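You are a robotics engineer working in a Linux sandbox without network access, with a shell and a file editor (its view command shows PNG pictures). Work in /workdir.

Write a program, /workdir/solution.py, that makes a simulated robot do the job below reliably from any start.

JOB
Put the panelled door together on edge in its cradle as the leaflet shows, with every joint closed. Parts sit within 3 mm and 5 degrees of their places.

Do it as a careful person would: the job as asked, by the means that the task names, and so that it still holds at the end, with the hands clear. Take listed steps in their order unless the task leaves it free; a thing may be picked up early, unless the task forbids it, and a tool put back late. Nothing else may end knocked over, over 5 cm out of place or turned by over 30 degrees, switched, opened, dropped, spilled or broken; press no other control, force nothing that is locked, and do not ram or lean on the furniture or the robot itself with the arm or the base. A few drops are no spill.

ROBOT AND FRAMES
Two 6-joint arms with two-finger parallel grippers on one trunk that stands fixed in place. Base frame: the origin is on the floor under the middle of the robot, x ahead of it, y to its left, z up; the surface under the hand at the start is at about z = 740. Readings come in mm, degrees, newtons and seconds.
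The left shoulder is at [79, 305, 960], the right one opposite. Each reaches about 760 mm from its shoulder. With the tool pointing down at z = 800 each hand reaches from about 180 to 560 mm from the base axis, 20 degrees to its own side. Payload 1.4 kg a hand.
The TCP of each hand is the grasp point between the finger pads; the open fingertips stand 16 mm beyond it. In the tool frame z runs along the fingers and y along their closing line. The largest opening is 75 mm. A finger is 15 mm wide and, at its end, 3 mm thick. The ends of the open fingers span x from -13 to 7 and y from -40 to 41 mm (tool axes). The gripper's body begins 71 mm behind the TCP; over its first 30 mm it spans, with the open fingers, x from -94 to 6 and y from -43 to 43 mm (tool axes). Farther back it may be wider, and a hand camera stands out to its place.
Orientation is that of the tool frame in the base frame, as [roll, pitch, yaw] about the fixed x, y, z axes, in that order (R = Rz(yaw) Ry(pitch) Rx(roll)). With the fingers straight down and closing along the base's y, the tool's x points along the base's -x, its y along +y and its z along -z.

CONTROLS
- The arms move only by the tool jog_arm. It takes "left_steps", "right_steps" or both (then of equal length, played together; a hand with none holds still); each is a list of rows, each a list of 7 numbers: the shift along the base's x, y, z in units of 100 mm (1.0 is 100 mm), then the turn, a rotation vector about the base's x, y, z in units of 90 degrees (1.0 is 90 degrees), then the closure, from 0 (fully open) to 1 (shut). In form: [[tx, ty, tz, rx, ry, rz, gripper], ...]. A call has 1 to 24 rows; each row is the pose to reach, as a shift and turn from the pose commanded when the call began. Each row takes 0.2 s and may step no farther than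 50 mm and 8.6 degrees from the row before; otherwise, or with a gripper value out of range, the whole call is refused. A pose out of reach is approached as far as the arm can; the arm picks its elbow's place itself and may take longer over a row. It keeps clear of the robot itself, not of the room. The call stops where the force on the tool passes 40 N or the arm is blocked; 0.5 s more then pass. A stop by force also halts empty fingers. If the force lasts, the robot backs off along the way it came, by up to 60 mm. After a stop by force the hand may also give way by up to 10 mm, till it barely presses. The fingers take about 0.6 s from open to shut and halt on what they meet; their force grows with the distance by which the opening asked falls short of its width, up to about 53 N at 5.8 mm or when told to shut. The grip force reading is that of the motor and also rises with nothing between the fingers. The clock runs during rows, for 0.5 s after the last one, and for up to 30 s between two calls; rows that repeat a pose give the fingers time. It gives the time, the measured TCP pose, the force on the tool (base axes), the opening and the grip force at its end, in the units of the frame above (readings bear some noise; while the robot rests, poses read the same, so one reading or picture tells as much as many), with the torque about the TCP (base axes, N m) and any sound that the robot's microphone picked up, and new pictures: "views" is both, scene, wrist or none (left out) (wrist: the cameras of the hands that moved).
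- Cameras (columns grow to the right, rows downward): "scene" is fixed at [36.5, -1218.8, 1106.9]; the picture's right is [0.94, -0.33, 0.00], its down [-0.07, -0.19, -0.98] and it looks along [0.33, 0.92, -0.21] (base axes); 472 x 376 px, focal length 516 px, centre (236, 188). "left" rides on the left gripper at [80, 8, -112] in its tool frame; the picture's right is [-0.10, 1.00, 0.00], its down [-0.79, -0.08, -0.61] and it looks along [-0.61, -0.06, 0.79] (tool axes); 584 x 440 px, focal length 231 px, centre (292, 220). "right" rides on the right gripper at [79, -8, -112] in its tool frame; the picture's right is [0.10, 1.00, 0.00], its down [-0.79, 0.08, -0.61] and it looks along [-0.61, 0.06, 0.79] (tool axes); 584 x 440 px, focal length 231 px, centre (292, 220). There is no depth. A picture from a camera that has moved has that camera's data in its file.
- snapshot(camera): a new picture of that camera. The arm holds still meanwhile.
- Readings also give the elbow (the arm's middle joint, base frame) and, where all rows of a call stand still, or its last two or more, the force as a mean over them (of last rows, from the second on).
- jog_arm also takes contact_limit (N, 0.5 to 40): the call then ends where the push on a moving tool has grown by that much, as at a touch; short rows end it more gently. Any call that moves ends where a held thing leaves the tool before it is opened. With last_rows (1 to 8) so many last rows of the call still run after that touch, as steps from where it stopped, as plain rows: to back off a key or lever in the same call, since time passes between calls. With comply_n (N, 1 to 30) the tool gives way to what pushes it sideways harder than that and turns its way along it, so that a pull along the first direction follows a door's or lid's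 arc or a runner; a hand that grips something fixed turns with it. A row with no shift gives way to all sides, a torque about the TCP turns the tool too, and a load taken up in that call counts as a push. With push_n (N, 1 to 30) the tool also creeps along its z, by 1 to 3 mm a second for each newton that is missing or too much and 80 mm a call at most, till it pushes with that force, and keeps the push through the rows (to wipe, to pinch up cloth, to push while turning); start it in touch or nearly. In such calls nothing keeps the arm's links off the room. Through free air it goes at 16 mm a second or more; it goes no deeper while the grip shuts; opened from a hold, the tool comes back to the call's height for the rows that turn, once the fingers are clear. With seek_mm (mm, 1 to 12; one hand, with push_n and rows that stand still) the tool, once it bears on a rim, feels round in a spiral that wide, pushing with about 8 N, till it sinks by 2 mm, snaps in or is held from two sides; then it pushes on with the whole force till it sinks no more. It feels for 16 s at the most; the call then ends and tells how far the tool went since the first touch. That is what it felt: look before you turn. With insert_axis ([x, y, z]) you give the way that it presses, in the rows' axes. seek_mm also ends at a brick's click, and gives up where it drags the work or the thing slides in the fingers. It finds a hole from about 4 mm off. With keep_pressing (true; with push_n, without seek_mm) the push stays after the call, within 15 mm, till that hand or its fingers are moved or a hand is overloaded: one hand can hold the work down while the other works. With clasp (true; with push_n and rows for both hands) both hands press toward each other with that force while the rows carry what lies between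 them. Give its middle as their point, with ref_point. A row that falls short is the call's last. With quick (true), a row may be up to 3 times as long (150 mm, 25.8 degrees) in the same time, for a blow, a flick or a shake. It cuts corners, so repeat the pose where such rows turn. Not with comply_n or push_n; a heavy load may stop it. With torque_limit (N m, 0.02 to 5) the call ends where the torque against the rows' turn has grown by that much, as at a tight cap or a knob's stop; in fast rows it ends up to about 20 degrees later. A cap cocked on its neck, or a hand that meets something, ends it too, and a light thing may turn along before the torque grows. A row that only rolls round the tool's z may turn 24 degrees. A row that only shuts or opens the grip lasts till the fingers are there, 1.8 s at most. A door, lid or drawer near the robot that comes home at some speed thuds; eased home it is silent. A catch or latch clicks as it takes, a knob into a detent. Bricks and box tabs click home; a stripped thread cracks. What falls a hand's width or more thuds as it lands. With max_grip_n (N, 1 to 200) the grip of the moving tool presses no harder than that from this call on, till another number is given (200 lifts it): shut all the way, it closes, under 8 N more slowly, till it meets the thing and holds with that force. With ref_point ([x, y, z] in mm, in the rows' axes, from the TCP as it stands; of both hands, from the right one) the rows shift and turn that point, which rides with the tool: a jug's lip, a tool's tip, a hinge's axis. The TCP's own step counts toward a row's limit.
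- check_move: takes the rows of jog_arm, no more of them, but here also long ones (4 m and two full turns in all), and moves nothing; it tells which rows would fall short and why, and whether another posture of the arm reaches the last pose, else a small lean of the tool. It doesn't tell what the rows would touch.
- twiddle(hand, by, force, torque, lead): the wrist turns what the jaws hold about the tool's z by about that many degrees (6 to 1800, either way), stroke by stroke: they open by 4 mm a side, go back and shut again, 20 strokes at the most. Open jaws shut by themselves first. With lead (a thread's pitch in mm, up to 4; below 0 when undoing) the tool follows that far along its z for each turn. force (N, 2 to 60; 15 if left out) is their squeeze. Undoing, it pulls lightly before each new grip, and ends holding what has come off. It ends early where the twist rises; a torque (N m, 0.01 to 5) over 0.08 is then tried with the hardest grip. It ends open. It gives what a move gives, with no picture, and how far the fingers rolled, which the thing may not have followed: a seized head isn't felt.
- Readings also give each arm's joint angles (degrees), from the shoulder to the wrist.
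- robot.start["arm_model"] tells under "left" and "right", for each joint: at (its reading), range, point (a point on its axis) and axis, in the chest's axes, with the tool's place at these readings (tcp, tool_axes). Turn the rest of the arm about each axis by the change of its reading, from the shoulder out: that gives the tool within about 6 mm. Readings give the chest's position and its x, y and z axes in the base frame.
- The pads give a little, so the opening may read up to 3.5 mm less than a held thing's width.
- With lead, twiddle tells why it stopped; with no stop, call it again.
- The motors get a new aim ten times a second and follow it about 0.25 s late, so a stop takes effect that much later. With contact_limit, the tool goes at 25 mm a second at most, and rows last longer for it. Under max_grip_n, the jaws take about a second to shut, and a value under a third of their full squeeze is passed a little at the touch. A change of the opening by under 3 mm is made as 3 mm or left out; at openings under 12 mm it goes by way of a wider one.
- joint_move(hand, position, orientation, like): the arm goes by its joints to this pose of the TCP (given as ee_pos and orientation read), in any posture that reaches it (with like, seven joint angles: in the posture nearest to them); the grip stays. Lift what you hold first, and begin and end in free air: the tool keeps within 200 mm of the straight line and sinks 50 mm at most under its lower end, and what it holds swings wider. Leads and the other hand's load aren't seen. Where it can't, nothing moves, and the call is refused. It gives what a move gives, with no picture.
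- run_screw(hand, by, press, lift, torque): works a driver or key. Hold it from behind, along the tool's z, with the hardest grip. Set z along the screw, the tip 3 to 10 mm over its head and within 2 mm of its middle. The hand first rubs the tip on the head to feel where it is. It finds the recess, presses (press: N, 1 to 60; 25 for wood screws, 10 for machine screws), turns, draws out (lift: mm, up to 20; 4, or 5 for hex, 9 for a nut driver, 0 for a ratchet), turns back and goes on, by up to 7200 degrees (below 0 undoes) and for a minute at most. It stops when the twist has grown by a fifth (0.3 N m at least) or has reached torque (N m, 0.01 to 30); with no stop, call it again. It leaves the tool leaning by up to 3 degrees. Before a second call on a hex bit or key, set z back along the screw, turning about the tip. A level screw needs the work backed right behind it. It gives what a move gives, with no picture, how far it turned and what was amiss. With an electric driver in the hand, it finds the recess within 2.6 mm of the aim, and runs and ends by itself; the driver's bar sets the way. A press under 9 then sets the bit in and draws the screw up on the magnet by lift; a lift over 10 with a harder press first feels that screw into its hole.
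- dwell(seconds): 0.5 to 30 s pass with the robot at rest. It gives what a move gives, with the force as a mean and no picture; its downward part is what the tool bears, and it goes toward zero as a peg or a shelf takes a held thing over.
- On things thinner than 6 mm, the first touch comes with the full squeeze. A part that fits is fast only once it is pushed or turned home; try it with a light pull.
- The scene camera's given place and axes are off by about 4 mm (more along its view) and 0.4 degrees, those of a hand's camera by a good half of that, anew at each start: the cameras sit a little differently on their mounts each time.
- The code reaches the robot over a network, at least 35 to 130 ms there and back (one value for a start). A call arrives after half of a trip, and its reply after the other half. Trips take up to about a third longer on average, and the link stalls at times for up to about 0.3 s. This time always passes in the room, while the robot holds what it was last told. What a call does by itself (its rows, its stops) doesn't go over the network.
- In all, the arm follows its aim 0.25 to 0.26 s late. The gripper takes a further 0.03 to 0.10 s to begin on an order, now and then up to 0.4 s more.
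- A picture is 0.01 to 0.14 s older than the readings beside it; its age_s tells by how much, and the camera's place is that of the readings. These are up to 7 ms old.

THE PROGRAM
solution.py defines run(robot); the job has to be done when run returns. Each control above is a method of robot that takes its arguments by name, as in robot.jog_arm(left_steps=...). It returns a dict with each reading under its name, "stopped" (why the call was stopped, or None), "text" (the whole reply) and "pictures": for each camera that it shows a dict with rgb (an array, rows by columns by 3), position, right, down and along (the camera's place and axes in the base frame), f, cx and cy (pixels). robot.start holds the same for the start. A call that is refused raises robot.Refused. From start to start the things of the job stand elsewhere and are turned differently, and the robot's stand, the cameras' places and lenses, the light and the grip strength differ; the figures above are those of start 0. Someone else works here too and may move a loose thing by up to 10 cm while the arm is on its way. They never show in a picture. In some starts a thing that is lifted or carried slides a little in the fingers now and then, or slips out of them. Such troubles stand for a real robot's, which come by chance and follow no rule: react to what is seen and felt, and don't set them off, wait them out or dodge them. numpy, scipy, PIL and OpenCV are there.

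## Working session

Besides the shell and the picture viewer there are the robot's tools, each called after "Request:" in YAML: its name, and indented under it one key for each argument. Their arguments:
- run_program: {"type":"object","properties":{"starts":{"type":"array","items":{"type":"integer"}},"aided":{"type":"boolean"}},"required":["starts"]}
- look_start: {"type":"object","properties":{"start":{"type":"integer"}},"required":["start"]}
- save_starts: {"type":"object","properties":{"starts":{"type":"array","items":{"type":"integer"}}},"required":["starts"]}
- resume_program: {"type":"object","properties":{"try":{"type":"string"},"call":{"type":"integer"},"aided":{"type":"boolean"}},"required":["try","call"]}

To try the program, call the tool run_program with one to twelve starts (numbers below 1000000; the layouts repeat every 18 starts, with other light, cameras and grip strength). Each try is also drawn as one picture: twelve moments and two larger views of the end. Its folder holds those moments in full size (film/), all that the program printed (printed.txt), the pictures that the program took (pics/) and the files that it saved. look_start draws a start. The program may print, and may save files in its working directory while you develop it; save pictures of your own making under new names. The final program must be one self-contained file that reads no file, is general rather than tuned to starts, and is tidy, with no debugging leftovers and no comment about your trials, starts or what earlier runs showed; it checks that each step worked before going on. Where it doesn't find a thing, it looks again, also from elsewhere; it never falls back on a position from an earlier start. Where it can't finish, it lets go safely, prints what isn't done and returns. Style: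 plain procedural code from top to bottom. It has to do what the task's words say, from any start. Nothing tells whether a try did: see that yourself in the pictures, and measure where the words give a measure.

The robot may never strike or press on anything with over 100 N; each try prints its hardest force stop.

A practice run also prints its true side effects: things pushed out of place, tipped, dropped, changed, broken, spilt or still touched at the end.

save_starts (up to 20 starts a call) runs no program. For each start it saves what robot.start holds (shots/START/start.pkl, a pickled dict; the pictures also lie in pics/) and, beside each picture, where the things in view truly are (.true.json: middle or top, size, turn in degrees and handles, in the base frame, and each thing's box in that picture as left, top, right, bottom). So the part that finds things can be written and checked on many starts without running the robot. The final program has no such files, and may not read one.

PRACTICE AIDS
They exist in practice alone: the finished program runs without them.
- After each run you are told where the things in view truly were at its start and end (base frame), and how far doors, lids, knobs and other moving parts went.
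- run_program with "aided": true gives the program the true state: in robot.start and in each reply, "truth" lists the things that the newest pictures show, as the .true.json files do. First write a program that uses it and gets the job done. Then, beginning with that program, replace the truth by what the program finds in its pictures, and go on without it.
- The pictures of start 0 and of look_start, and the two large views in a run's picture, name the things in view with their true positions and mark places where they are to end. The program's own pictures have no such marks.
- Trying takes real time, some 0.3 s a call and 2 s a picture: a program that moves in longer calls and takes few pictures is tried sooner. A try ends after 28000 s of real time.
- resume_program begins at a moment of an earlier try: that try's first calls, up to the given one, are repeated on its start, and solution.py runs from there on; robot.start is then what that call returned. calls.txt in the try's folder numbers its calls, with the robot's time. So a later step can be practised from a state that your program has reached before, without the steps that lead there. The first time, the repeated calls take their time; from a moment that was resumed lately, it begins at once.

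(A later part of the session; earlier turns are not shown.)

```bash
cd /workdir; cat src/e_find.py
```

```text
# ---------------------------------------------------------------- finding things, and following them

CELL = 3.0
GRID = np.stack(np.meshgrid(np.arange(120, 840, CELL), np.arange(-600, 760, CELL), [TABLE]), -1)[:, :, 0]
POOR_FIT = {"cradle": 0.4, "bottom stile": 0.36, "top stile": 0.36, "rail": 0.28, "muntin": 0.28, "panel": 0.2,
            "holder": 0.3, "leaflet": 0.15}
SHAPES = {  # stuff, height, width, length, yaws, least score, least quality, the things that have this footprint
    "cradle": ("wood", 12, 80, 340, range(-24, 25, 4), 0.45, 0.56, ("cradle",)),
    "stile": ("wood", 35, 20, 280, range(0, 180, 3), 0.55, 0.58, STILES),
    "holder": ("wood", 24, 96, 130, range(-90, 90, 6), 0.6, 0.42, ("holder",)),
    "stick": ("wood", 19, 34, 172, range(0, 180, 5), 0.55, 0.33, STICKS),
    "leaflet": ("paper", 40, 40, 420, range(-28, 29, 4), 0.45, 0.4, ("leaflet",)),
}
SURVEY = ((245, 430, 12, 5), (310, 330, 0, 30), (340, 130, -10, 42), (260, 150, -10, 6))


def blank_view(S, hand):
    arm = S.arms[hand]
    return {**arm.lens, "hand": hand, "mask": gripper_mask(hand, arm.width, arm.lens["shape"])}


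def take_view(S, hand):
    """A new picture, with the arm's posture at that moment."""
    picture = S.robot.snapshot(camera=hand)["pictures"][hand]
    note_posture(S, hand, ik(hand, camera_pose(picture) @ inv(S.arms[hand].mount)))
    rgb = np.asarray(picture["rgb"], np.float32)
    return {**blank_view(S, hand), "rgb": rgb, "light": (rgb / 255) ** GAMMA}


def stuff_maps(S, view):
    """How much each pixel looks like wood and like paper, judged against the green table top."""
    rgb = cv2.GaussianBlur(view["rgb"], (0, 0), 0.6)
    redness = (rgb[..., 0] - rgb[..., 1]) / (rgb.sum(-1) + 30)
    X = apply(inv(camera_state(S, view)[0]), GRID[40:-40:3, 35:-40:3])
    values, seen = sample(view, np.dstack([redness, rgb]), X)
    values = values[seen] if seen.sum() > 30 else np.dstack([redness, rgb]).reshape(-1, 4)
    red, _, _, blue = np.median(values[values[:, 0] <= np.percentile(values[:, 0], 55)], 0)
    wood = np.clip((redness - red) / max(-red, 0.03) / 0.35 - 1.6, 0, 1)
    paper = np.clip(rgb[..., 2] / blue / 0.25 - 5, 0, 1) * np.clip((rgb[..., 2] / (rgb[..., 0] + 1) - 0.66) / 0.08, 0, 1)
    paper = cv2.morphologyEx(paper * wood, cv2.MORPH_CLOSE, np.ones((9, 9), np.uint8))
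    return {"wood": wood.astype(np.float32), "paper": paper.astype(np.float32)}


def footprints(S, view, stuff, height):
    """For each cell of the table, whether that stuff shows over it both low and high; a half where it is hidden."""
    if stuff not in view:
        view.update(stuff_maps(S, view))
    X = apply(inv(camera_state(S, view)[0]), GRID + np.multiply.outer((1, height), EZ)[:, None, None])
    values, seen = sample(view, view[stuff], X)
    cells = np.where(seen & (np.abs(X[..., :2]).max(-1) < 1.5 * X[..., 2]), values, np.float32(0.5)).min(0)
    for name in [name for name, thing in S.things.items() if not thing.hand and name not in S.missing | {"leaflet"}]:
        model = MODELS[KINDS[name]]
        corners = np.stack(np.meshgrid(*zip(model["low"][0] - 3, model["high"][0] + 3)), -1).reshape(-1, 3)
        outline = (apply(where(S, name), corners) - GRID[0, 0])[:, :2] / CELL
        cv2.fillConvexPoly(cells, cv2.convexHull(np.round(outline).astype(np.int32)), 0)
    return cells


def rectangles(cells, width, length, yaws, shaded):
    """Poses on the table, best first, where a rectangle (width along x) is filled and its margins are free.

    With shaded, one long side may be filled too, since the thing hides the table there."""
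    w, h = round(width / CELL), round(length / CELL)
    middle, found = np.array(cells.shape[1::-1]) / 2, []
    for yaw in yaws:
        R = rot(yaw * EZ)[:2, :2]
        size = (np.abs(R.T) @ middle * 2).astype(int) + (w, h)
        sums = cv2.integral(cv2.warpAffine(cells, np.c_[R, middle - R @ size / 2], tuple(size.tolist()), borderValue=0.5,
                                           flags=cv2.INTER_LINEAR | cv2.WARP_INVERSE_MAP), sdepth=cv2.CV_32F)

        def mean(x0, x1, y0, y1):
            a, b, c, d = (sums[y + 5:y - h - 6, x + 5:x - w - 6] for y in (y0, y1) for x in (x0, x1))
            return (a + d - b - c) / ((x1 - x0) * (y1 - y0))

        sides, ends = (mean(-5, -1, 0, h), mean(w + 1, w + 5, 0, h)), (mean(0, w, -5, -1), mean(0, w, h + 1, h + 5))
        score = mean(0, w, 0, h) - (np.minimum(*sides) * 0.7 if shaded else sum(sides) * 0.45) - 0.35 * sum(ends)
        peaks = np.argwhere((score > 0.42) & (score == cv2.dilate(score, np.ones((9, 9), np.uint8))))[:20]
        found += [(score[i, j], yaw, GRID[0, 0, :2] + CELL * (middle + R @ ((j + 4.5 + w / 2, i + 4.5 + h / 2) - size / 2)))
                  for i, j in peaks]
    kept = []
    for score, yaw, place in sorted(found, key=lambda f: -f[0]):
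        if all(np.any(np.abs(apply(inv(T), (*place, TABLE))[:2]) > (width / 2 + 10, length / 2)) for _, T in kept):
            kept.append((score, pose(rot(yaw * EZ), (*place, TABLE))))
    return kept[:4]


def groove_shade(S, view, name, face):
    """How much darker the middle line of a part's narrow face is than its flanks; NaN if the view doesn't tell."""
    model, C = MODELS[KINDS[name]], camera_state(S, view)[0]
    half, T = model["high"][0], inv(C) @ where(S, name)
    along = np.cross(EX, face)
    X = apply(T, face * half + np.linspace(-0.9, 0.9, 30)[:, None] * along * half + np.array([0, -6.6, 6.6])[:, None, None] * EX)
    values, seen = sample(view, view["light"], X)
    uv = project(view, X)
    step = uv[0, -1] - uv[0, 0]
    apart = np.abs((uv[1] - uv[2]) @ (step[1], -step[0])) / np.linalg.norm(step)
    clear = cast(scene_from(S, view, C), X[0] / X[0, :, 2:])[0] > X[0, :, 2] - 1
    use = seen.all(0) & clear & (apart > 3.2)
    if use.sum() < 8:
        return np.nan
    shade = np.log(values[:, use].sum(-1) + 0.01)
    return np.median(np.minimum(shade[1], shade[2]) - shade[0])


def guess(S, view, places):
    """Fits things that a view shows near these poses. Gives the quality of the fit, and the state with them in it."""
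    trial = SimpleNamespace(**{**vars(S), "things": {name: thing for name, thing in S.things.items() if name not in S.missing},
                               "x": S.x.copy(), "P": S.P.copy()})
    (first, T), *others = places.items()
    C, rows = camera_state(S, view)
    centre, ray = pose(None, T[:3, 3]), T[:3, 3] - C[:3, 3]
    rows = adjoint(inv(centre)) @ rows
    rows[:3] -= np.outer(ray / ray[2], rows[2])
    rows[3:5] = 0
    define(trial, first, T, (5, 5, 0.15, 0.1, 0.1, 3), adjoint(centre) @ rows)
    for name, T in others:
        define(trial, name, T, (0.7, 0.7, 0.2, 0.4, 0.4, 0.4), thing_state(trial, first)[1])
    trial.x, trial.P, seen = fit(trial, view, list(places), 20)
    count = sum(n for n, _ in seen.values())
    return sum(n * quality for n, quality in seen.values()) / (count + 6), trial


def layouts(S, shape, name, T):
    """Poses of the things that make a footprint at T, turned as little as may be from how they were."""
    rest = {"stile": pose(None, 18 * EZ), "leaflet": pose(rot(30 * EY), -20 * EX),
            "stick": pose(rot(90 * EX) @ rot(90 * EZ), 10 * EZ)}.get(shape, pose())
    if name in S.things and (T @ rest)[:3, 1] @ where(S, name)[:3, 1] < 0:
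        T = T @ pose(rot(180 * EZ))
    standing = {panel: T @ pose(None, (x, 0, 83)) for panel, x in zip(PANELS, (-26, 26)) if panel in S.in_holder}
    return {name: T @ rest, **(standing if shape == "holder" else {})}


def discover(S, view):
    """Searches a picture for the things that are missing."""
    for shape, (stuff, height, width, length, yaws, least_score, least_quality, names) in SHAPES.items():
        if not S.missing & set(names):
            continue
        for score, T in rectangles(footprints(S, view, stuff, height), width, length, yaws, shape in ("holder", "leaflet")):
            wanted = {KINDS[name]: name for name in names[::-1] if name in S.missing and score > least_score}
            found = [(*guess(S, view, layouts(S, shape, name, T)), name) for name in wanted.values()]
            if shape == "stile":
                found = [(quality, trial, name) for quality, trial, name in found
                         if (groove_shade(trial, view, name, EZ) - 0.25) * (1 if name == "bottom stile" else -1) > 0]
            quality, trial, _ = max(found, key=lambda f: f[0], default=(0, None, None))
            if quality > least_quality:
                S.things, S.x, S.P = {**S.things, **trial.things}, trial.x, trial.P
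                S.missing = S.missing - set(trial.things)
                S.left_end = max(S.left_end, *(corners(S, name)[:, 1].max() + 80 for name in S.things if name != "leaflet"), 0)


def look(S, hand):
    """Takes a picture, fits the known things to it and searches it for the missing ones.

    The view tells how well each thing was seen, and which were not where they should be."""
    view = take_view(S, hand)
    for name, thing in S.things.items():
        if thing.hand:
            loosen(S, name, (0.4, 0.05, 0.4, 0.15, 0.5, 0.15), hand_pose(S, thing.hand))
        elif name != "cradle" and name not in S.done:
            loosen(S, name, (0.15, 0.15, 0.03, 0.02, 0.02, 0.05))
    view["seen"], view["lost"] = {}, {}
    for _ in range(3):
        names = [name for name in S.things if name not in S.missing and name not in view["lost"]]
        x, P, seen = fit(S, view, names) if names else (S.x, S.P, {})
        lost = {name: count for name, (count, quality) in seen.items() if count > 14 and quality < POOR_FIT[KINDS[name]]}
        view["lost"].update(lost)
        if not lost:
            S.x, S.P, view["seen"] = x, P, seen
            break
    for name in STILES + STICKS + ("holder",):
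        if view["lost"].get(name, 0) > 30 and name not in S.done and not S.things[name].hand:
            S.missing = S.missing | {name} | (S.in_holder if name == "holder" else set())
    discover(S, view)
    return view


def park(S, hand):
    q = solve(S, hand, tool((235, SIDE[hand] * 490, 1020), SIDE[hand] * 48, 15))
    if np.abs(q - S.arms[hand].q).max() > 5:
        travel(S, hand, q)


def park_both(S):
    try:
        park(S, "left")
    except NoWay:
        pass
    for hand in ("right", "left"):
        park(S, hand)


def survey(S):
    """Looks over the table with both hands till all things are found."""
    park_both(S)
    for shift in (0, 70, -30):
        for hand in HANDS:
            for x, y, yaw, tilt in SURVEY:
                T = tool((x + shift / 2, SIDE[hand] * (y + shift), 1015), SIDE[hand] * (yaw + shift / 4), tilt + abs(shift) / 8)
                travel(S, hand, solve(S, hand, T))
                look(S, hand)
            park(S, hand)
        if not S.missing:
            break
    S.missing -= {"leaflet"}
    if S.missing:
        raise Trouble("I can't find the " + " and the ".join(sorted(S.missing)))


def viewpoints(S, hand, points, near, far, faces=None, avoid=()):
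    """Postures from which the hand's camera sees these points, best first, with their costs."""
    arm, rng, n = S.arms[hand], np.random.default_rng(S.looks), 12000
    S.looks += 1
    R = Rot.from_euler("ZYZ", rng.uniform((-130, 75, -100), (130, 180, 100), (n, 3)), degrees=True).as_matrix()
    ray = np.c_[rng.uniform((-0.7, -0.75), (0.7, -0.2), (n, 2)), np.ones(n)]
    distance, centre = rng.uniform(near, far, n), points.mean(0)
    T = pose(R, centre - (R @ apply(arm.mount, ray * (distance / np.linalg.norm(ray, axis=1))[:, None])[..., None])[..., 0])
    Q = solve(S, hand, T)
    good = (leeway(Q) > 7) & (T[:, 2, 3] > TABLE + 50)
    if not good.any():
        return []
    Q, C, distance = Q[good], T[good] @ arm.mount, distance[good]
    view = blank_view(S, hand)
    X = apply(inv(C), points)
    seen = sample(view, np.zeros(view["mask"].shape, np.float32), X)[1] & (np.abs(X[..., :2]).max(-1) < X[..., 2])
    toward = (C[:, :3, 3] - centre) / distance[:, None]
    cost = distance / 70 + np.linalg.norm((Q - arm.q) * JOINT_WEIGHT, axis=1) / 70
    if faces is not None:
        cost += 8 * (1 - (toward @ faces.T).max(1))
    boxes, balls, found = obstacles(S, hand, extra=avoid), carried_balls(S, hand), []
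    order = np.argsort(cost + 8 * (1 - seen.mean(1)))
    order = order[clearance(S, hand, Q[order], balls[balls[:, 3] > 20], boxes) > 24][:300]
    rooms = ((k, clearance(S, hand, Q[k], balls, boxes)[0]) for k in order)
    for k, room in islice(((k, room) for k, room in rooms if room > 24), 50):
        clear = cast(scene_from(S, view, C[k]), X[k] / X[k, :, 2:])[0] > X[k, :, 2] - 4
        found.append((cost[k] + 8 * (1 - np.mean(seen[k] & clear)) + max(45 - room, 0) / 25, hand, Q[k]))
    return sorted(found, key=lambda f: f[0])


def go_look(S, hands, points, near, far, faces=None, avoid=()):
    """Looks at the points with the hand that sees them best."""
    options = sorted((option for hand in hands for option in viewpoints(S, hand, points, near, far, faces, avoid)),
                     key=lambda option: option[0])
    for _, hand, q in options[:4]:
        try:
            travel(S, hand, q)
        except NoWay:
            continue
        return look(S, hand)
    raise NoWay("there is no place to look from")


def corners(S, name):
    model = MODELS[KINDS[name]]
    return apply(where(S, name), np.stack(np.meshgrid(*zip(model["low"][0], model["high"][0])), -1).reshape(-1, 3))


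def find_missing(S):
    """Looks for things that have been moved, first around their last places."""
    for near in (200, 280, 340):
        for name in sorted(S.missing - set(PANELS)):
            if name in S.missing:
                around = np.array([(x, y, 0) for x in (-70, 70) for y in (-70, 70)])
                go_look(S, HANDS, (corners(S, name)[:, None] + around).reshape(-1, 3), near, near + 120, EZ[None])
    if S.missing:
        survey(S)


def inspect(S, name):
    """Looks at a lying stick from the side to find its groove. Tells how much more it looks like a muntin than a rail."""
    for _ in range(5):
        find_missing(S)
        side = where(S, name)[:3, 1]
        view = go_look(S, HANDS, corners(S, name), 150, 260, 0.7 * np.array([EZ + side, EZ - side]))
        if name in view["lost"]:
            continue
        T, rows = thing_state(S, name)
        if (camera_state(S, view)[0][:3, 3] - T[:3, 3]) @ T[:3, 1] > 0:
            T = T @ FLIPS[1]
        bare = SimpleNamespace(**{**vars(S), "missing": set(STICKS)})
        (as_muntin, _), (as_rail, trial) = (guess(bare, view, {kind: T}) for kind in ("muntin", RAILS[0]))
        shade = groove_shade(trial, view, RAILS[0], -EY)
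        if max(as_muntin, as_rail) > 0.4 and np.isfinite(shade):
            define(S, name, T @ FLIPS[int(shade < 0.2)], (1, 1, 0, 0, 0, 0.3), rows)
            return as_muntin - as_rail + min(shade, 0.2)
    raise Trouble(f"I can't make out the {name}")


def swap(S, a, b):
    """Exchanges the names of two things."""
    order = np.arange(STATES)
    order[THING_AT[a]], order[THING_AT[b]] = THING_AT[b], THING_AT[a]
    S.x, S.P, S.things[a], S.things[b] = S.x[order], S.P[np.ix_(order, order)], S.things[b], S.things[a]


def sort_sticks(S):
    """Tells the muntin from the rails."""
    likeliest = max(STICKS, key=lambda name: inspect(S, name))
    find_missing(S)
    swap(S, likeliest, "muntin")
```

```bash
cd /workdir; cat src/g_work.py; cat dev/hook.py dev/ex10.py dev/watch.py dev/base.py dev/o.sh
```

```text
# ---------------------------------------------------------------- taking parts

SEATS = {"bottom stile": pose(None, (0, 0, 30)), "first rail": pose(None, (0, 122, 117)),
         "second rail": FLIPS[1] @ pose(None, (0, 122, 117)), "muntin": pose(None, (0, 0, 117)),
         "first panel": pose(None, (0, 60, 117)), "second panel": pose(None, (0, -60, 117)),
         "top stile": pose(None, (0, 0, 204))}


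def seat(S, name):
    return where(S, "cradle") @ SEATS[name]


def grip_of(S, name):
    """The pose of the tool that holds a part, in the part's frame."""
    return inv(where(S, name)) @ hand_pose(S, S.things[name].hand)


def close_on(S, name, hand, G):
    """Brings a hand to the pose G on a part and shuts it. Tells whether it has the part."""
    width, planned = GRIP_WIDTH[KINDS[name]], where(S, name)
    set_fingers(S, hand, width + 18)
    travel(S, hand, solve(S, hand, backed(planned @ G, 45)))
    for distance in (22, 0):
        look(S, hand)
        if name in S.missing or np.linalg.norm((where(S, name) - planned)[:3, 3]) > 14:
            return False
        settle(S, hand, backed(where(S, name) @ G, distance), 1.5)
    set_fingers(S, hand, 0)
    if 0.33 * width < S.arms[hand].width < width + 2.5 and (name in PANELS or S.arms[hand].width > width - 5.5):
        return True
    set_fingers(S, hand, width + 18)
    glide(S, hand, backed(hand_pose(S, hand), 45))
    return False


def hold(S, name, hand, G, flip):
    """Notes that a part now lies between a hand's pads, and renames its sides by the flip."""
    T = hand_pose(S, hand)
    off = inv(T) @ where(S, name) @ G
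    off = twist(np.r_[off[:3, 3], turn_of(off)] * (1, 0, 1, 0, 1, 0))
    define(S, name, T @ off @ inv(G) @ flip, (2.5, 0.4, 2.5, 1, 1.5, 0.7), hand_state(S, hand)[1], hand, T)
    S.arms[hand].holds, S.in_holder = name, S.in_holder - {name}


def fetch(S, name):
    """Picks a part up, and gives the plan for it."""
    for _ in range(5):
        find_missing(S)
        plan = plan_part(S, name, seat(S, name))
        if plan is None:
            raise Trouble(f"no hand can bring the {name} to its place")
        hand = plan.taker
        park(S, OTHER[hand])
        if close_on(S, name, hand, plan.take):
            hold(S, name, hand, plan.take, plan.flip if plan.putter == hand else pose())
            glide(S, hand, shifted(hand_pose(S, hand), 30 * EZ))
            look(S, hand)
            return plan
    raise Trouble(f"I can't get hold of the {name}")


def hand_over(S, name, plan):
    giver, taker, G = plan.taker, plan.putter, plan.flip @ plan.put
    travel(S, giver, solve(S, giver, plan.place @ grip_of(S, name)))
    if not close_on(S, name, taker, G):
        raise Trouble(f"the {taker} hand didn't get the {name}")
    hold(S, name, taker, G, plan.flip)
    S.arms[giver].holds = None
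    set_fingers(S, giver, GRIP_WIDTH[KINDS[name]] + 18)
    glide(S, giver, backed(hand_pose(S, giver), 55))
    look(S, giver)
    park(S, giver)


# ---------------------------------------------------------------- mating parts

def offset(S, name, point):
    """How far a point of a part is from its place, in the door's axes."""
    return where(S, "cradle")[:3, :3].T @ (apply(where(S, name), point) - apply(seat(S, name), point))


def raised(S, name, up, aside=(0, 0)):
    return shifted(seat(S, name), where(S, "cradle")[:3, :3] @ (*aside, up))


def leaning(goal, pivot, shift, lean):
    """A part's pose, turned about its pivot and shifted from its goal, both in the goal's axes."""
    return goal @ pose(rot(lean), np.add(pivot, shift)) @ pose(None, -np.asarray(pivot, float))


def place(S, name, T, within=1.0, point=(0, 0, 0)):
    """Brings a held part through free air to a pose."""
    grip = grip_of(S, name)
    settle(S, S.things[name].hand, T @ grip, within, apply(inv(grip), point))


def press(S, name, poses, force, point):
    """Leads a held part through poses while it pushes with a force at one of its points."""
    hand, grip = S.things[name].hand, grip_of(S, name)
    Q = postures(S, hand, [T @ grip for T in poses])
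    torque = np.degrees(np.asarray(force, float) @ jacobian(hand, S.arms[hand].q, apply(where(S, name), point))[:3]) / 1000
    return send(S, hand, lead(S, hand, Q) + torque / STIFFNESS)


def slide(S, name, T, force=(0, 0, 0), steps=4, point=(0, 0, 0)):
    return press(S, name, [between(where(S, name), T, min(k / steps, 1)) for k in range(1, steps + 3)], force, point)


def bring(S, name, plan):
    """Carries a part to over its seat, and sets the other hand to watch. Gives the hands whose cameras see it."""
    hand, kind = plan.putter, KINDS[name]
    grip, half = grip_of(S, name), MODELS[kind]["high"][0, 1]
    above = leaning(seat(S, name), foot_of(name), (0, 0, DEPTH[kind] + 26), (0, -LEAN.get(kind, 0), 0))
    travel(S, hand, solve(S, hand, above @ grip))
    loosen(S, name, (2, 0.1, 2, 0.3, 2, 0.3), hand_pose(S, hand))
    look(S, hand)
    points = apply(raised(S, name, DEPTH[kind]), foot_of(name) + np.array(
        [(x, y, z) for x in (-11, 11) for y in (-half, 0, half) for z in (-8, 2, 25)]))
    across = np.cross(EZ, points.mean(0) - camera_state(S, {"hand": hand})[0][:3, 3])
    faces = 0.9 * np.outer(BOTH, across / np.linalg.norm(across)) + 0.44 * EZ
    lowest = raised(S, name, plan.height) @ grip
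    later = [body for T in (lowest, withdrawn(kind, lowest)) for body in arm_bodies(S, hand, solve(S, hand, T))]
    try:
        go_look(S, [OTHER[hand]], points, 130 + half / 3, 330, faces, later)
    except NoWay:
        return [hand]
    return [hand, OTHER[hand]]


def watch(S, eyes):
    for hand in eyes:
        look(S, hand)


def cradle_stile(S, name, eyes):
    """Leads the stile into the cradle, which has no chamfer: one edge first, against an end and a side, then upright."""
    corner = np.array([-10, 140, -18])

    def at(roll, pitch, x, y, z):
        return leaning(seat(S, name), corner, (x - 0.5, 0.5 - y, z), (-pitch, -roll, 0))

    for up in (28, 25):
        place(S, name, at(14, 2, 4, 6, up), 1, corner)
        watch(S, eyes)
    for T, force, steps in (((14, 2, 4, 6, 18), (0, 0, 0), 4), ((14, 2, 4, -2, 18), (0, 2, 0), 4), ((14, 0, 4, -2, 18), (0, 2, 0), 4),
                            ((14, 0, -2, -1, 17), (-3, 1, 0), 4), ((0, 0, -1, 0, 11), (-2, 0, -2), 8), ((0, 0, 0.5, 0.5, -1), (0, 0, -6), 6)):
        slide(S, name, at(*T), force, steps)


def wiggle(S, name, T, push, sway=2.5):
    """Pushes a part down toward a pose while the push circles, so that it slips off edges."""
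    angles = np.arange(12) * np.pi / 3
    forces = np.c_[sway * np.cos(angles), sway * np.sin(angles), np.full(12, -push)]
    return press(S, name, [T] * 14, [*forces, -push * EZ, -push * EZ], foot_of(name))


def ends(S, name):
    """How far the two ends of a part's lower edge are from their places."""
    half = min(MODELS[KINDS[name]]["high"][0, 1], 122) * (name not in STICKS)
    return np.array([offset(S, name, foot_of(name) + s * half * EY) for s in BOTH])


def enter(S, name, eyes):
    """Sets a part's tenons or mortises onto their mates. Tells whether they have gone in."""
    depth, foot = DEPTH[KINDS[name]], foot_of(name)
    place(S, name, raised(S, name, depth + 9), 3, foot)
    watch(S, eyes)
    place(S, name, raised(S, name, depth + 3), 1.1, foot)
    slide(S, name, raised(S, name, depth - 6), steps=2)
    off = ends(S, name)
    if np.abs(off[:, :2]).max() < 2.2 or off[:, 2].min() < depth - 1:
        wiggle(S, name, raised(S, name, depth - 4), 8)
    watch(S, eyes)
    return ends(S, name)[:, 2].max() < depth - 4


def enter_panel(S, name, eyes):
    """Dips the edge of the leaning panel into the grooves, draws it to their walls and rights it. Tells whether it is in."""
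    depth, edge = DEPTH["panel"], np.array([-3, 0, -75])

    def at(lean, x, z):
        return leaning(seat(S, name), edge, (3 + x, 0, depth + z), (0, -lean, 0))

    for up in (28, 22):
        place(S, name, at(11, 0.5, up), 1.1, edge)
        watch(S, eyes)
    place(S, name, at(11, 0.5, 5), 1.5, edge)
    slide(S, name, at(11, 0.5, -5), steps=2)
    watch(S, eyes)
    if ends(S, name)[:, 2].max() > 150:
        return False
    slide(S, name, at(11, -5, -3), (-2, 0, -3), point=edge)
    watch(S, eyes)
    slide(S, name, at(0, -4, -7), (-1, 0, -3), 8, edge)
    wiggle(S, name, at(0, -3, -10), 3, 1.5)
    watch(S, eyes)
    return ends(S, name)[:, 2].max() < depth - 4


def let_go(S, name):
    """Eases the push on a part, opens the fingers and draws the hand away."""
    hand, kind = S.things[name].hand, KINDS[name]
    arm = S.arms[hand]
    send(S, hand, [arm.q + arm.sag] * 2)
    T, rows = thing_state(S, name)
    define(S, name, T, 0.3, rows)
    arm.holds = None
    set_fingers(S, hand, GRIP_WIDTH[kind] + 14)
    send(S, hand, lead(S, hand, postures(S, hand, line(hand_pose(S, hand), withdrawn(kind, hand_pose(S, hand)), 6))))


def put_in(S, name, plan):
    eyes = bring(S, name, plan)
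    if name == "bottom stile":
        cradle_stile(S, name, eyes)
    elif not any((enter_panel if name in PANELS else enter)(S, name, eyes) for _ in range(10)):
        raise Trouble(f"the {name} doesn't go in")
    if name in PANELS:
        for up in np.linspace(DEPTH["panel"], plan.height, 5)[1:]:
            slide(S, name, raised(S, name, up), (0, 0, -0.5), 6)
            watch(S, eyes)
    else:
        slide(S, name, raised(S, name, -1), (0, 0, -4), 4)
        wiggle(S, name, raised(S, name, -1), 12)
    watch(S, eyes)
    let_go(S, name)
    define(S, name, seat(S, name), (0.3, 0.3, 0.3, 0.1, 0.2, 0.1), thing_state(S, "cradle")[1])
    S.done.append(name)
    watch(S, eyes)
    park_both(S)


import pickle as _pickle, copy as _copy, traceback as _tb
np.set_printoptions(precision=2,suppress=True,linewidth=200)
_LOG=[];_G=SimpleNamespace(out=None,calls=0,t=0,cpu0=0,S=None)
def P(*a):
    if _G.out is None: _G.out=open('out.txt','w')
    print(f'[{_G.calls}]',*a,file=_G.out,flush=True)
def _dump(S):
    d={k:v for k,v in vars(S).items() if k!='robot'}
    return _pickle.dumps(d)
class _Spy:
    def __init__(s,r): s.r=r;s.start=r.start;s.Refused=r.Refused
    def __getattr__(s,n):
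        f=getattr(s.r,n)
        def g(**k):
            st=_dump(_G.S) if _G.S is not None else None
            r=f(**k);_G.calls+=1;_G.t=r.get('t',_G.t)
            if st is not None and not r.get('pictures'): st=_pickle.dumps({a:b for a,b in _pickle.loads(st).items() if a!='P'})
            _LOG.append(dict(n=_G.calls,name=n,args=k,reply=r,S=st))
            if r.get('stopped'): P('STOPPED',r['stopped'])
            return r
        return g
def _mark(S,tag):
    P('MARK',tag,f't={_G.t} cpu={_time.process_time()-_G.cpu0:.0f} real={_time.monotonic()-_G.t0:.0f}')
    open(f'state_{_G.calls}.pkl','wb').write(_dump(S))
def _main(robot,f,limit,state=None):
    _watchdog(limit);_G.cpu0=_time.process_time();_G.t0=_time.monotonic()
    spy=_Spy(robot)
    if state is not None: _G.calls=state[0];S=SimpleNamespace(robot=spy,**_pickle.loads(state[1]))
    else: S=new_state(spy)
    _G.S=S
    for a in S.arms.values(): a.lash=getattr(a,'lash',a.side)
    try: f(S)
    except BaseException as e:
        P(_tb.format_exc());print('EXC',repr(e)[:200])
    _mark(S,'end')
    _pickle.dump(_LOG,open('log.pkl','wb'))
    _sig.alarm(0)
_look0=look
def look(S,hand):
    v=_look0(S,hand)
    P('look',hand,' '.join(f"{n[:3]}{n[-3:]}:{a}/{b:.2f}" for n,(a,b) in v['seen'].items()),'LOST '+','.join(v['lost']) if v['lost'] else '')
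    _LOG[-1]['after']=_dump(S)
    return v
_move0=move
def move(S,hand,Q):
    _move0(S,hand,Q);a=S.arms[hand]
    if getattr(_G,'verbose',1): P('move',hand,len(Q),'err',Q[-1]-a.q,'sag',a.sag)
def rel(S,name,point=(0,0,0)):
    T=inv(seat(S,name))@where(S,name)
    return f"{name} d={apply(T,point)-point} turn={turn_of(T)}"
def force(S,h):
    r=[l['reply'] for l in _LOG if l['name']!='snapshot'][-1]
    return f"F={np.array(r.get(h+'_mean force') or r[h+'_force'])} w={r[h+'_width']}"
def desc(o):
    T=o.goal@o.put;z=T[:3,2]
    return f"{o.taker[0]}{o.putter[0]} c{o.cost:.1f} p{o.put[1,3]:.0f},{o.put[2,3]:.0f} dir{np.degrees(np.arctan2(z[1],z[0])):.0f}/{np.degrees(np.arccos(-z[2])):.0f} h{o.height}"
def _wrap(n,after):
    f=globals()[n]
    def g(S,*a,**k):
        r=f(S,*a,**k);after(S,r,*a,**k);return r
    globals()[n]=g
def _held(S): return ' | '.join(rel(S,a.holds,foot_of(a.holds))+' '+force(S,h) for h,a in S.arms.items() if a.holds)
_wrap('place',lambda S,r,*a,**k:P('place',_held(S)))
_wrap('press',lambda S,r,n,ps,F,p,**k:P('press',np.array(F,float).reshape(-1,3)[-1],_held(S)))
_wrap('watch',lambda S,r,*a,**k:P('   watch',_held(S)))
_wrap('plan_part',lambda S,r,n,*a,**k:P('plan',n,desc(r) if r else None))
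_wrap('hold',lambda S,r,n,h,*a,**k:P('hold',n,h,force(S,h)))
def _ex(S):
    _G.verbose=0
    if S.arms['left'].holds=='bottom stile':
        let_go(S,'bottom stile');S.done.append('bottom stile');look(S,'left');P(rel(S,'bottom stile'))
    if S.missing: survey(S);_mark(S,'survey');sort_sticks(S);_mark(S,'sorted')
    for name in SEATS:
        if name in S.done: continue
        if not S.things[name].hand: S.plan=fetch(S,name);_mark(S,'fetched '+name)
        plan=S.plan
        if S.things[name].hand!=plan.putter: hand_over(S,name,plan);_mark(S,'handed')
        put_in(S,name,plan);_mark(S,'done '+name)
def run(robot): _main(robot,_ex,1200,_STATE)
import os as _os, threading as _th, time as _time, sys as _sys, signal as _sig
class _Timeout(BaseException): pass
def _watchdog(limit):
    def f():
        t0=_time.monotonic()
        e=_th.Event()
        while _time.monotonic()-t0<limit+40: e.wait(2)
        print('WATCHDOG kill',flush=True); _os._exit(3)
    _th.Thread(target=f,daemon=True).start()
    def g(*a): raise _Timeout()
    try:
        _sig.signal(_sig.SIGALRM,g); _sig.alarm(int(limit))
    except Exception as e: print('no alarm',e)
import pickle,json,sys,time,glob,os
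sys.path.insert(0,'/workdir/dev');from sheet import sheet
from lay import CR,things
for _f in sorted(glob.glob('/workdir/src/*.py')): exec(compile(open(_f).read(),_f,'exec'))
np.set_printoptions(precision=2,suppress=True,linewidth=200)
def truth_world(s,ts=None):
    W={'cradle':pose(None,(*CR[s%18],740))};n={'rail':0,'panel':0};A=rot(-90*EZ)
    for t in ts or things(s%18):
        R=rot(t['yaw']*EZ);c=t['centre']
        if t['name']=='ash stile': W['top stile' if t['tilt']>90 else 'bottom stile']=pose(R@A,c)
        if t['name']=='ash muntin': W['muntin']=pose(R@rot(90*EX)@A,c)
        if t['name']=='ash rail':
            T=pose(R@rot(90*EX)@A,c)
            if T[1,1]<0: T=T@pose(rot(180*EZ))
            W[('first','second')[n['rail']]+' rail']=T;n['rail']+=1
        if t['name']=='walnut panel': W[('first','second')[n['panel']]+' panel']=pose(R@A,c);n['panel']+=1
    if 'second panel' in W:
        a,b=W['first panel'],W['second panel'];W['holder']=pose(a[:3,:3],(*(a[:2,3]+b[:2,3])/2,740))
    return W
def overlay(S,view,names=None,s=2,gam=.8):
    C=camera_state(S,view)[0];order=list(S.things)
    ed=visible_edges(view,scene_from(S,view,C),[order.index(n) for n in names or order],4)
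    im=cv2.resize((255*(view['rgb']/255)**gam).astype('u1'),None,fx=s,fy=s,interpolation=cv2.INTER_CUBIC)
    if len(ed['uv']):
        pl,st=edge_profiles(view,ed,4);q=nearest_edges(pl,st,.9)[1][:,(pl.shape[1]-1)//2]
        for uv,k in zip(ed['uv'],q): cv2.circle(im,tuple(np.round(((uv+.5)*s-.5)*16).astype(int)),12,(0,255,255) if k>.3 else (255,0,0),-1,cv2.LINE_AA,4)
    return np.ascontiguousarray(im[::-1,::-1])
#!/bin/bash
# o.sh RUNPREFIX [from call] : out.txt without looks
for f in /workdir/runs/$1*/out.txt; do echo "== $f"; awk -v a=${2:-0} -v b=${3:-99999} '{ if (match($0,/^\[[0-9]+\]/)) n=substr($0,2,RLENGTH-2)+0; if (n>=a && n<=b) print }' $f | grep -v -E '\^\^|~~|^ +File "solution.py", line [0-9]+, in (g|_main|_ex)$' | ( [ -n "$LOOK" ] && cat || grep -v '\] look' ) | cut -c1-${W:-170}; done
```

```bash
cd /workdir; LOOK=1 dev/o.sh 025_start19 84 135; ls runs/025_start19 runs/025_start19/film; cat dev/pv.py
```

```text
== /workdir/runs/025_start19/out.txt
[85] look left cradle:92/0.89 topile:35/0.89 lealet:133/0.55 botile:136/0.74 holder:66/0.87 firnel:89/0.51 secnel:81/0.57 secail:8/1.03 
[87] look left cradle:160/0.87 topile:98/0.84 lealet:31/0.66 botile:131/0.72 holder:42/0.90 firnel:66/0.52 secnel:70/0.60 muntin:98/0.70 secail:68/0.83 
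[90] look right cradle:109/0.84 lealet:90/0.32 botile:48/0.63 holder:38/0.97 firnel:75/0.48 secnel:27/0.54 muntin:139/0.69 secail:45/1.05 
[92] look right cradle:146/0.89 lealet:96/0.47 botile:83/0.66 holder:52/0.99 firnel:97/0.47 secnel:27/0.48 muntin:18/0.75 secail:47/0.68 
[94] look right cradle:95/0.84 topile:42/0.88 lealet:142/0.39 botile:183/0.71 holder:32/0.80 firnel:156/0.41 secnel:97/0.42 
[96] look right cradle:160/0.86 topile:79/0.80 lealet:75/0.33 botile:116/0.61 holder:41/0.91 firnel:33/0.52 muntin:65/1.00 secail:90/0.78 
[97] plan first rail rr c1.5 p0,-17 dir-0/65 h0.0
[100] look right cradle:78/0.72 botile:154/0.74 holder:44/0.95 firnel:33/0.33 muntin:207/0.65 firail:104/0.67 secail:33/0.69 
[105] look right cradle:72/0.82 botile:173/0.75 holder:37/0.98 firnel:2/0.14 muntin:218/0.66 firail:93/0.80 secail:14/0.71 
[109] hold first rail right F=[-1.19 -1.72 -0.68] w=35.5
[111] look right cradle:80/0.82 botile:175/0.75 holder:36/0.99 muntin:214/0.64 firail:55/0.66 secail:18/0.74 
[111] MARK fetched first rail t=197.2 cpu=11 real=95
[113] look right cradle:11/0.94 topile:80/0.83 lealet:234/0.69 botile:204/0.78 firail:53/0.35 
[115] look left cradle:111/0.69 lealet:142/0.34 botile:83/0.59 holder:31/0.32 secnel:10/0.05 muntin:22/0.56 secail:31/0.38 LOST first panel,first rail
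[119] place first rail d=[ 2.12  4.23 39.9 ] turn=[ 1.23 -1.17 -0.25] F=[-2.37 -5.55  5.28] w=35.5
[120] look right cradle:12/0.95 topile:73/0.88 lealet:235/0.63 botile:243/0.75 firail:52/0.37 
[121] look left cradle:115/0.72 lealet:142/0.37 botile:81/0.57 firnel:48/0.38 muntin:26/0.63 secail:30/0.44 LOST holder,first rail
[121]    watch first rail d=[ 2.06  4.96 40.55] turn=[ 1.18 -1.32 -0.2 ] F=[-2.37 -5.55  5.28] w=35.5
[125] place first rail d=[ 4.11  5.34 38.85] turn=[ 1.33 -1.75 -0.57] F=[-4.02 -3.64 10.66] w=35.5
[126] press [0. 0. 0.] first rail d=[ 7.53  5.97 38.68] turn=[ 1.89 -2.79 -1.13] F=[-4.21 -2.1  12.81] w=35.5
[127] look right cradle:8/0.96 topile:66/0.86 lealet:218/0.52 botile:238/0.69 firail:53/0.31 
[128] look left cradle:118/0.64 lealet:142/0.38 botile:82/0.50 holder:25/0.32 firnel:64/0.30 muntin:27/0.57 secail:33/0.40 LOST first rail
[128]    watch first rail d=[ 6.21  5.95 40.42] turn=[ 1.82 -2.13 -1.2 ] F=[-4.21 -2.1  12.81] w=35.5
[132] place first rail d=[ 6.83  5.96 39.52] turn=[ 1.84 -2.2  -1.01] F=[-2.42  1.53 11.18] w=35.5
[133] look right cradle:8/0.94 topile:66/0.86 lealet:209/0.51 botile:237/0.69 firail:52/0.33 
[134] look left cradle:114/0.73 lealet:179/0.49 botile:81/0.54 holder:23/0.35 firnel:65/0.38 muntin:28/0.65 secail:33/0.45 LOST first rail
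[134]    watch first rail d=[ 5.95  6.19 40.25] turn=[ 2.   -1.73 -1.08] F=[-2.42  1.53 11.18] w=35.5
runs/025_start19:
calls.txt
film
film.png
log.pkl
out.txt
pics
printed.txt
solution.py
state_111.pkl
state_20.pkl
state_245.pkl
state_29.pkl
state_42.pkl
state_68.pkl

runs/025_start19/film:
00_0s.png
01_25s.png
02_44s.png
03_72s.png
04_92s.png
05_116s.png
06_139s.png
07_178s.png
08_214s.png
09_267s.png
10_314s.png
11_369s.png
# pv.py RUN call,call,... [cols] [scale] [crop u0,v0,u1,v1 in upright picture] : pictures with overlay
exec(open('/workdir/dev/base.py').read())
def load(run): return pickle.load(open(f'/workdir/runs/{run}/log.pkl','rb'))
def state(l,key='after'):
    S=SimpleNamespace(**pickle.loads(l.get(key) or l['S']))
    S.robot=SimpleNamespace(start={'pictures':l['reply']['pictures']},snapshot=lambda camera:l['reply'])
    return S,take_view(S,l['args']['camera'])
if __name__=='__main__':
    L={l['n']:l for l in load(sys.argv[1])};ims=[];sc=float(sys.argv[4]) if len(sys.argv)>4 else 1
    for k in sys.argv[2].split(','):
        raw=k.endswith('r');l=L[int(k.rstrip('r'))];S,v=state(l)
        im=overlay(S,v,s=sc) if not raw else np.ascontiguousarray(cv2.resize((255*(v['rgb']/255)**.8).astype('u1'),None,fx=sc,fy=sc,interpolation=cv2.INTER_CUBIC)[::-1,::-1])
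        if len(sys.argv)>5: a,b,c,d=[int(float(t)*sc) for t in sys.argv[5].split(',')];im=np.ascontiguousarray(im[b:d,a:c])
        cv2.putText(im,k,(5,20),0,.7,(255,255,0),2);ims.append(im)
    sheet(ims,int(sys.argv[3]) if len(sys.argv)>3 else 3,'/workdir/dev/s.png')
```

```bash
cd /workdir; python3 dev/pv.py 025_start19 105,111,113,115,120,121 3 1; cat runs/025_start19/printed.txt | tail -30 | cut -c1-250
```

```text
EXC Trouble("the first rail doesn't go in")
```

View /workdir/dev/s.png

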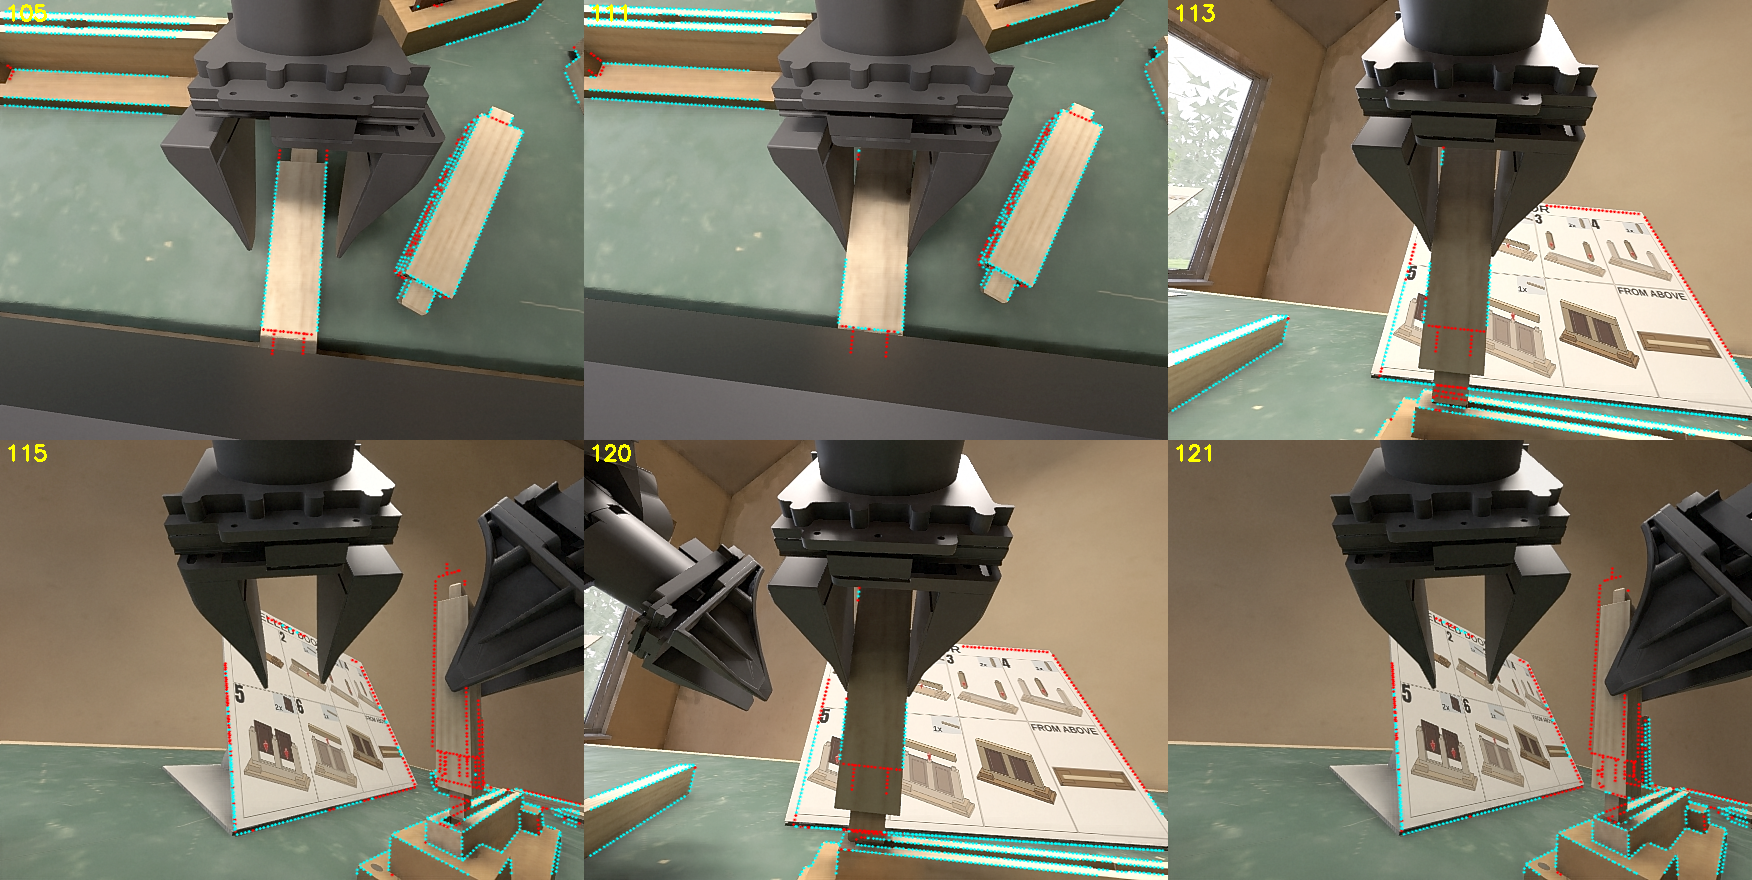

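```bash
cd /workdir; dev/o.sh 025_start31 28 68; dev/o.sh 025_start19 42 68; cat runs/025_start31/calls.txt | sed -n 40,68p | cut -c1-100
```

```text
== /workdir/runs/025_start31/out.txt
[28] MARK sorted t=56.9 cpu=5 real=26
[28] plan bottom stile ll c0.6 p0,10 dir105/0 h0.0
[38] hold bottom stile left F=[ 4.61 -0.34 -0.43] w=19.8
[40] MARK fetched bottom stile t=74.8 cpu=5 real=34
[46] place bottom stile d=[ 2.68 -6.03 36.24] turn=[ -2.11 -14.1   -0.08] F=[-3.39  3.06 -0.52] w=19.8
[47]    watch bottom stile d=[ 2.24 -6.45 35.62] turn=[ -2.07 -14.09  -0.08] F=[-3.39  3.06 -0.52] w=19.8
[49] place bottom stile d=[ 2.74 -5.92 32.73] turn=[ -2.12 -14.1   -0.04] F=[-0.98  0.08  0.76] w=19.8
[50]    watch bottom stile d=[ 3.25 -6.16 32.05] turn=[ -2.02 -14.04   0.06] F=[-0.98  0.08  0.76] w=19.8
[51] press [0. 0. 0.] bottom stile d=[ 3.57 -6.7  27.91] turn=[ -2.09 -14.08   0.04] F=[-0.92  0.48  1.23] w=19.8
[52] press [0. 2. 0.] bottom stile d=[ 1.67  4.69 22.96] turn=[ -1.38 -13.65   0.41] F=[ 2.68 -7.85  0.83] w=19.8
[53] press [0. 2. 0.] bottom stile d=[ 2.51  6.91 22.23] turn=[  0.14 -13.28   0.33] F=[-4.49  5.57  0.68] w=19.8
[54] press [-3.  1.  0.] bottom stile d=[ 0.28  5.86 22.11] turn=[  0.44 -13.76   0.58] F=[ 3.58 -0.99  3.36] w=19.8
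[55] press [-2.  0. -2.] bottom stile d=[-3.71  3.53 21.71] turn=[0.45 0.2  0.04] F=[-4.8   7.79  4.98] w=19.8
[56] press [ 0.  0. -6.] bottom stile d=[-0.87  3.45 13.19] turn=[0.04 0.45 0.24] F=[-5.17  5.24 12.8 ] w=19.8
[57] press [ 0.  0. -4.] bottom stile d=[-0.69  3.73 13.25] turn=[0.08 0.38 0.27] F=[-4.8   5.6  10.64] w=19.8
[58] press [ -0.  -0. -12.] bottom stile d=[ 0.16  4.4  12.5 ] turn=[ 0.59 -0.18  0.54] F=[-5.8  5.9 18.8] w=19.8
[59]    watch bottom stile d=[ 1.68  2.91 13.42] turn=[ 0.73 -0.28  0.59] F=[-5.8  5.9 18.8] w=19.8
[63]    watch 
[65] MARK done bottom stile t=117.6 cpu=6 real=63
[65] plan first rail rr c1.1 p0,-17 dir-1/75 h0.0
== /workdir/runs/025_start19/out.txt
[42] MARK fetched bottom stile t=82.9 cpu=5 real=35
[48] place bottom stile d=[ 1.8  -4.86 34.76] turn=[ -1.88 -13.88  -0.31] F=[-4.46  3.13 -0.31] w=19.8
[49]    watch bottom stile d=[ 1.58 -5.11 34.57] turn=[ -1.8  -13.64  -0.38] F=[-4.46  3.13 -0.31] w=19.8
[52] place bottom stile d=[ 2.95 -6.07 32.96] turn=[ -2.17 -14.11   0.04] F=[-0.37 -0.39  0.92] w=19.8
[53]    watch bottom stile d=[ 3.41 -6.74 33.13] turn=[ -2.21 -14.02  -0.03] F=[-0.37 -0.39  0.92] w=19.8
[54] press [0. 0. 0.] bottom stile d=[ 3.7  -6.94 25.99] turn=[ -2.22 -14.1    0.03] F=[-0.07 -1.38  1.19] w=19.8
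[55] press [0. 2. 0.] bottom stile d=[ 2.98  0.37 24.15] turn=[ -2.04 -14.31   0.46] F=[ 1.71 -8.23 -0.17] w=19.8
[56] press [0. 2. 0.] bottom stile d=[ 3.57  1.4  21.21] turn=[ -0.79 -13.69   0.37] F=[-4.31  0.93  1.22] w=19.8
[57] press [-3.  1.  0.] bottom stile d=[-1.    0.06 20.35] turn=[ -0.4  -13.71  -0.1 ] F=[ 5.33 -3.21 -0.04] w=19.8
[58] press [-2.  0. -2.] bottom stile d=[-2.56 -0.34  6.37] turn=[-0.07 -0.27  0.12] F=[-3.08  3.11  0.21] w=19.8
[59] press [ 0.  0. -6.] bottom stile d=[-1.89 -0.42 -0.35] turn=[-0.12  0.29  0.21] F=[-5.21  2.18  7.15] w=19.8
[60] press [ 0.  0. -4.] bottom stile d=[-1.66 -0.51 -0.12] turn=[-0.13  0.23  0.22] F=[-5.87  2.55  5.88] w=19.8
[61] press [ -0.  -0. -12.] bottom stile d=[-1.92 -0.07 -0.12] turn=[0.08 0.62 0.21] F=[-6.1  1.9 13.1] w=19.8
[62]    watch bottom stile d=[-0.08 -0.05  0.06] turn=[0.14 0.46 0.1 ] F=[-6.1  1.9 13.1] w=19.8
[66]    watch 
[68] MARK done bottom stile t=124.8 cpu=6 real=64
[68] plan first rail rr c1.5 p0,-17 dir0/70 h0.0
40 74.8 s snapshot
41 80.0 s jog_arm
42 80.0 s snapshot
43 81.9 s jog_arm
44 83.1 s jog_arm
45 84.3 s jog_arm
46 85.5 s jog_arm
47 85.5 s snapshot
48 86.8 s jog_arm
49 88.1 s jog_arm
50 88.2 s snapshot
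51 90.0 s jog_arm
52 91.8 s jog_arm
53 93.5 s jog_arm
54 95.3 s jog_arm
55 97.9 s jog_arm
56 100.1 s jog_arm
57 101.9 s jog_arm
58 105.2 s jog_arm
59 105.3 s snapshot
60 106.6 s jog_arm
61 108.4 s jog_arm
62 110.5 s jog_arm
63 110.6 s snapshot
64 114.3 s jog_arm
65 117.6 s jog_arm
66 119.1 s jog_arm
67 123.5 s jog_arm
68 123.5 s snapshot
```

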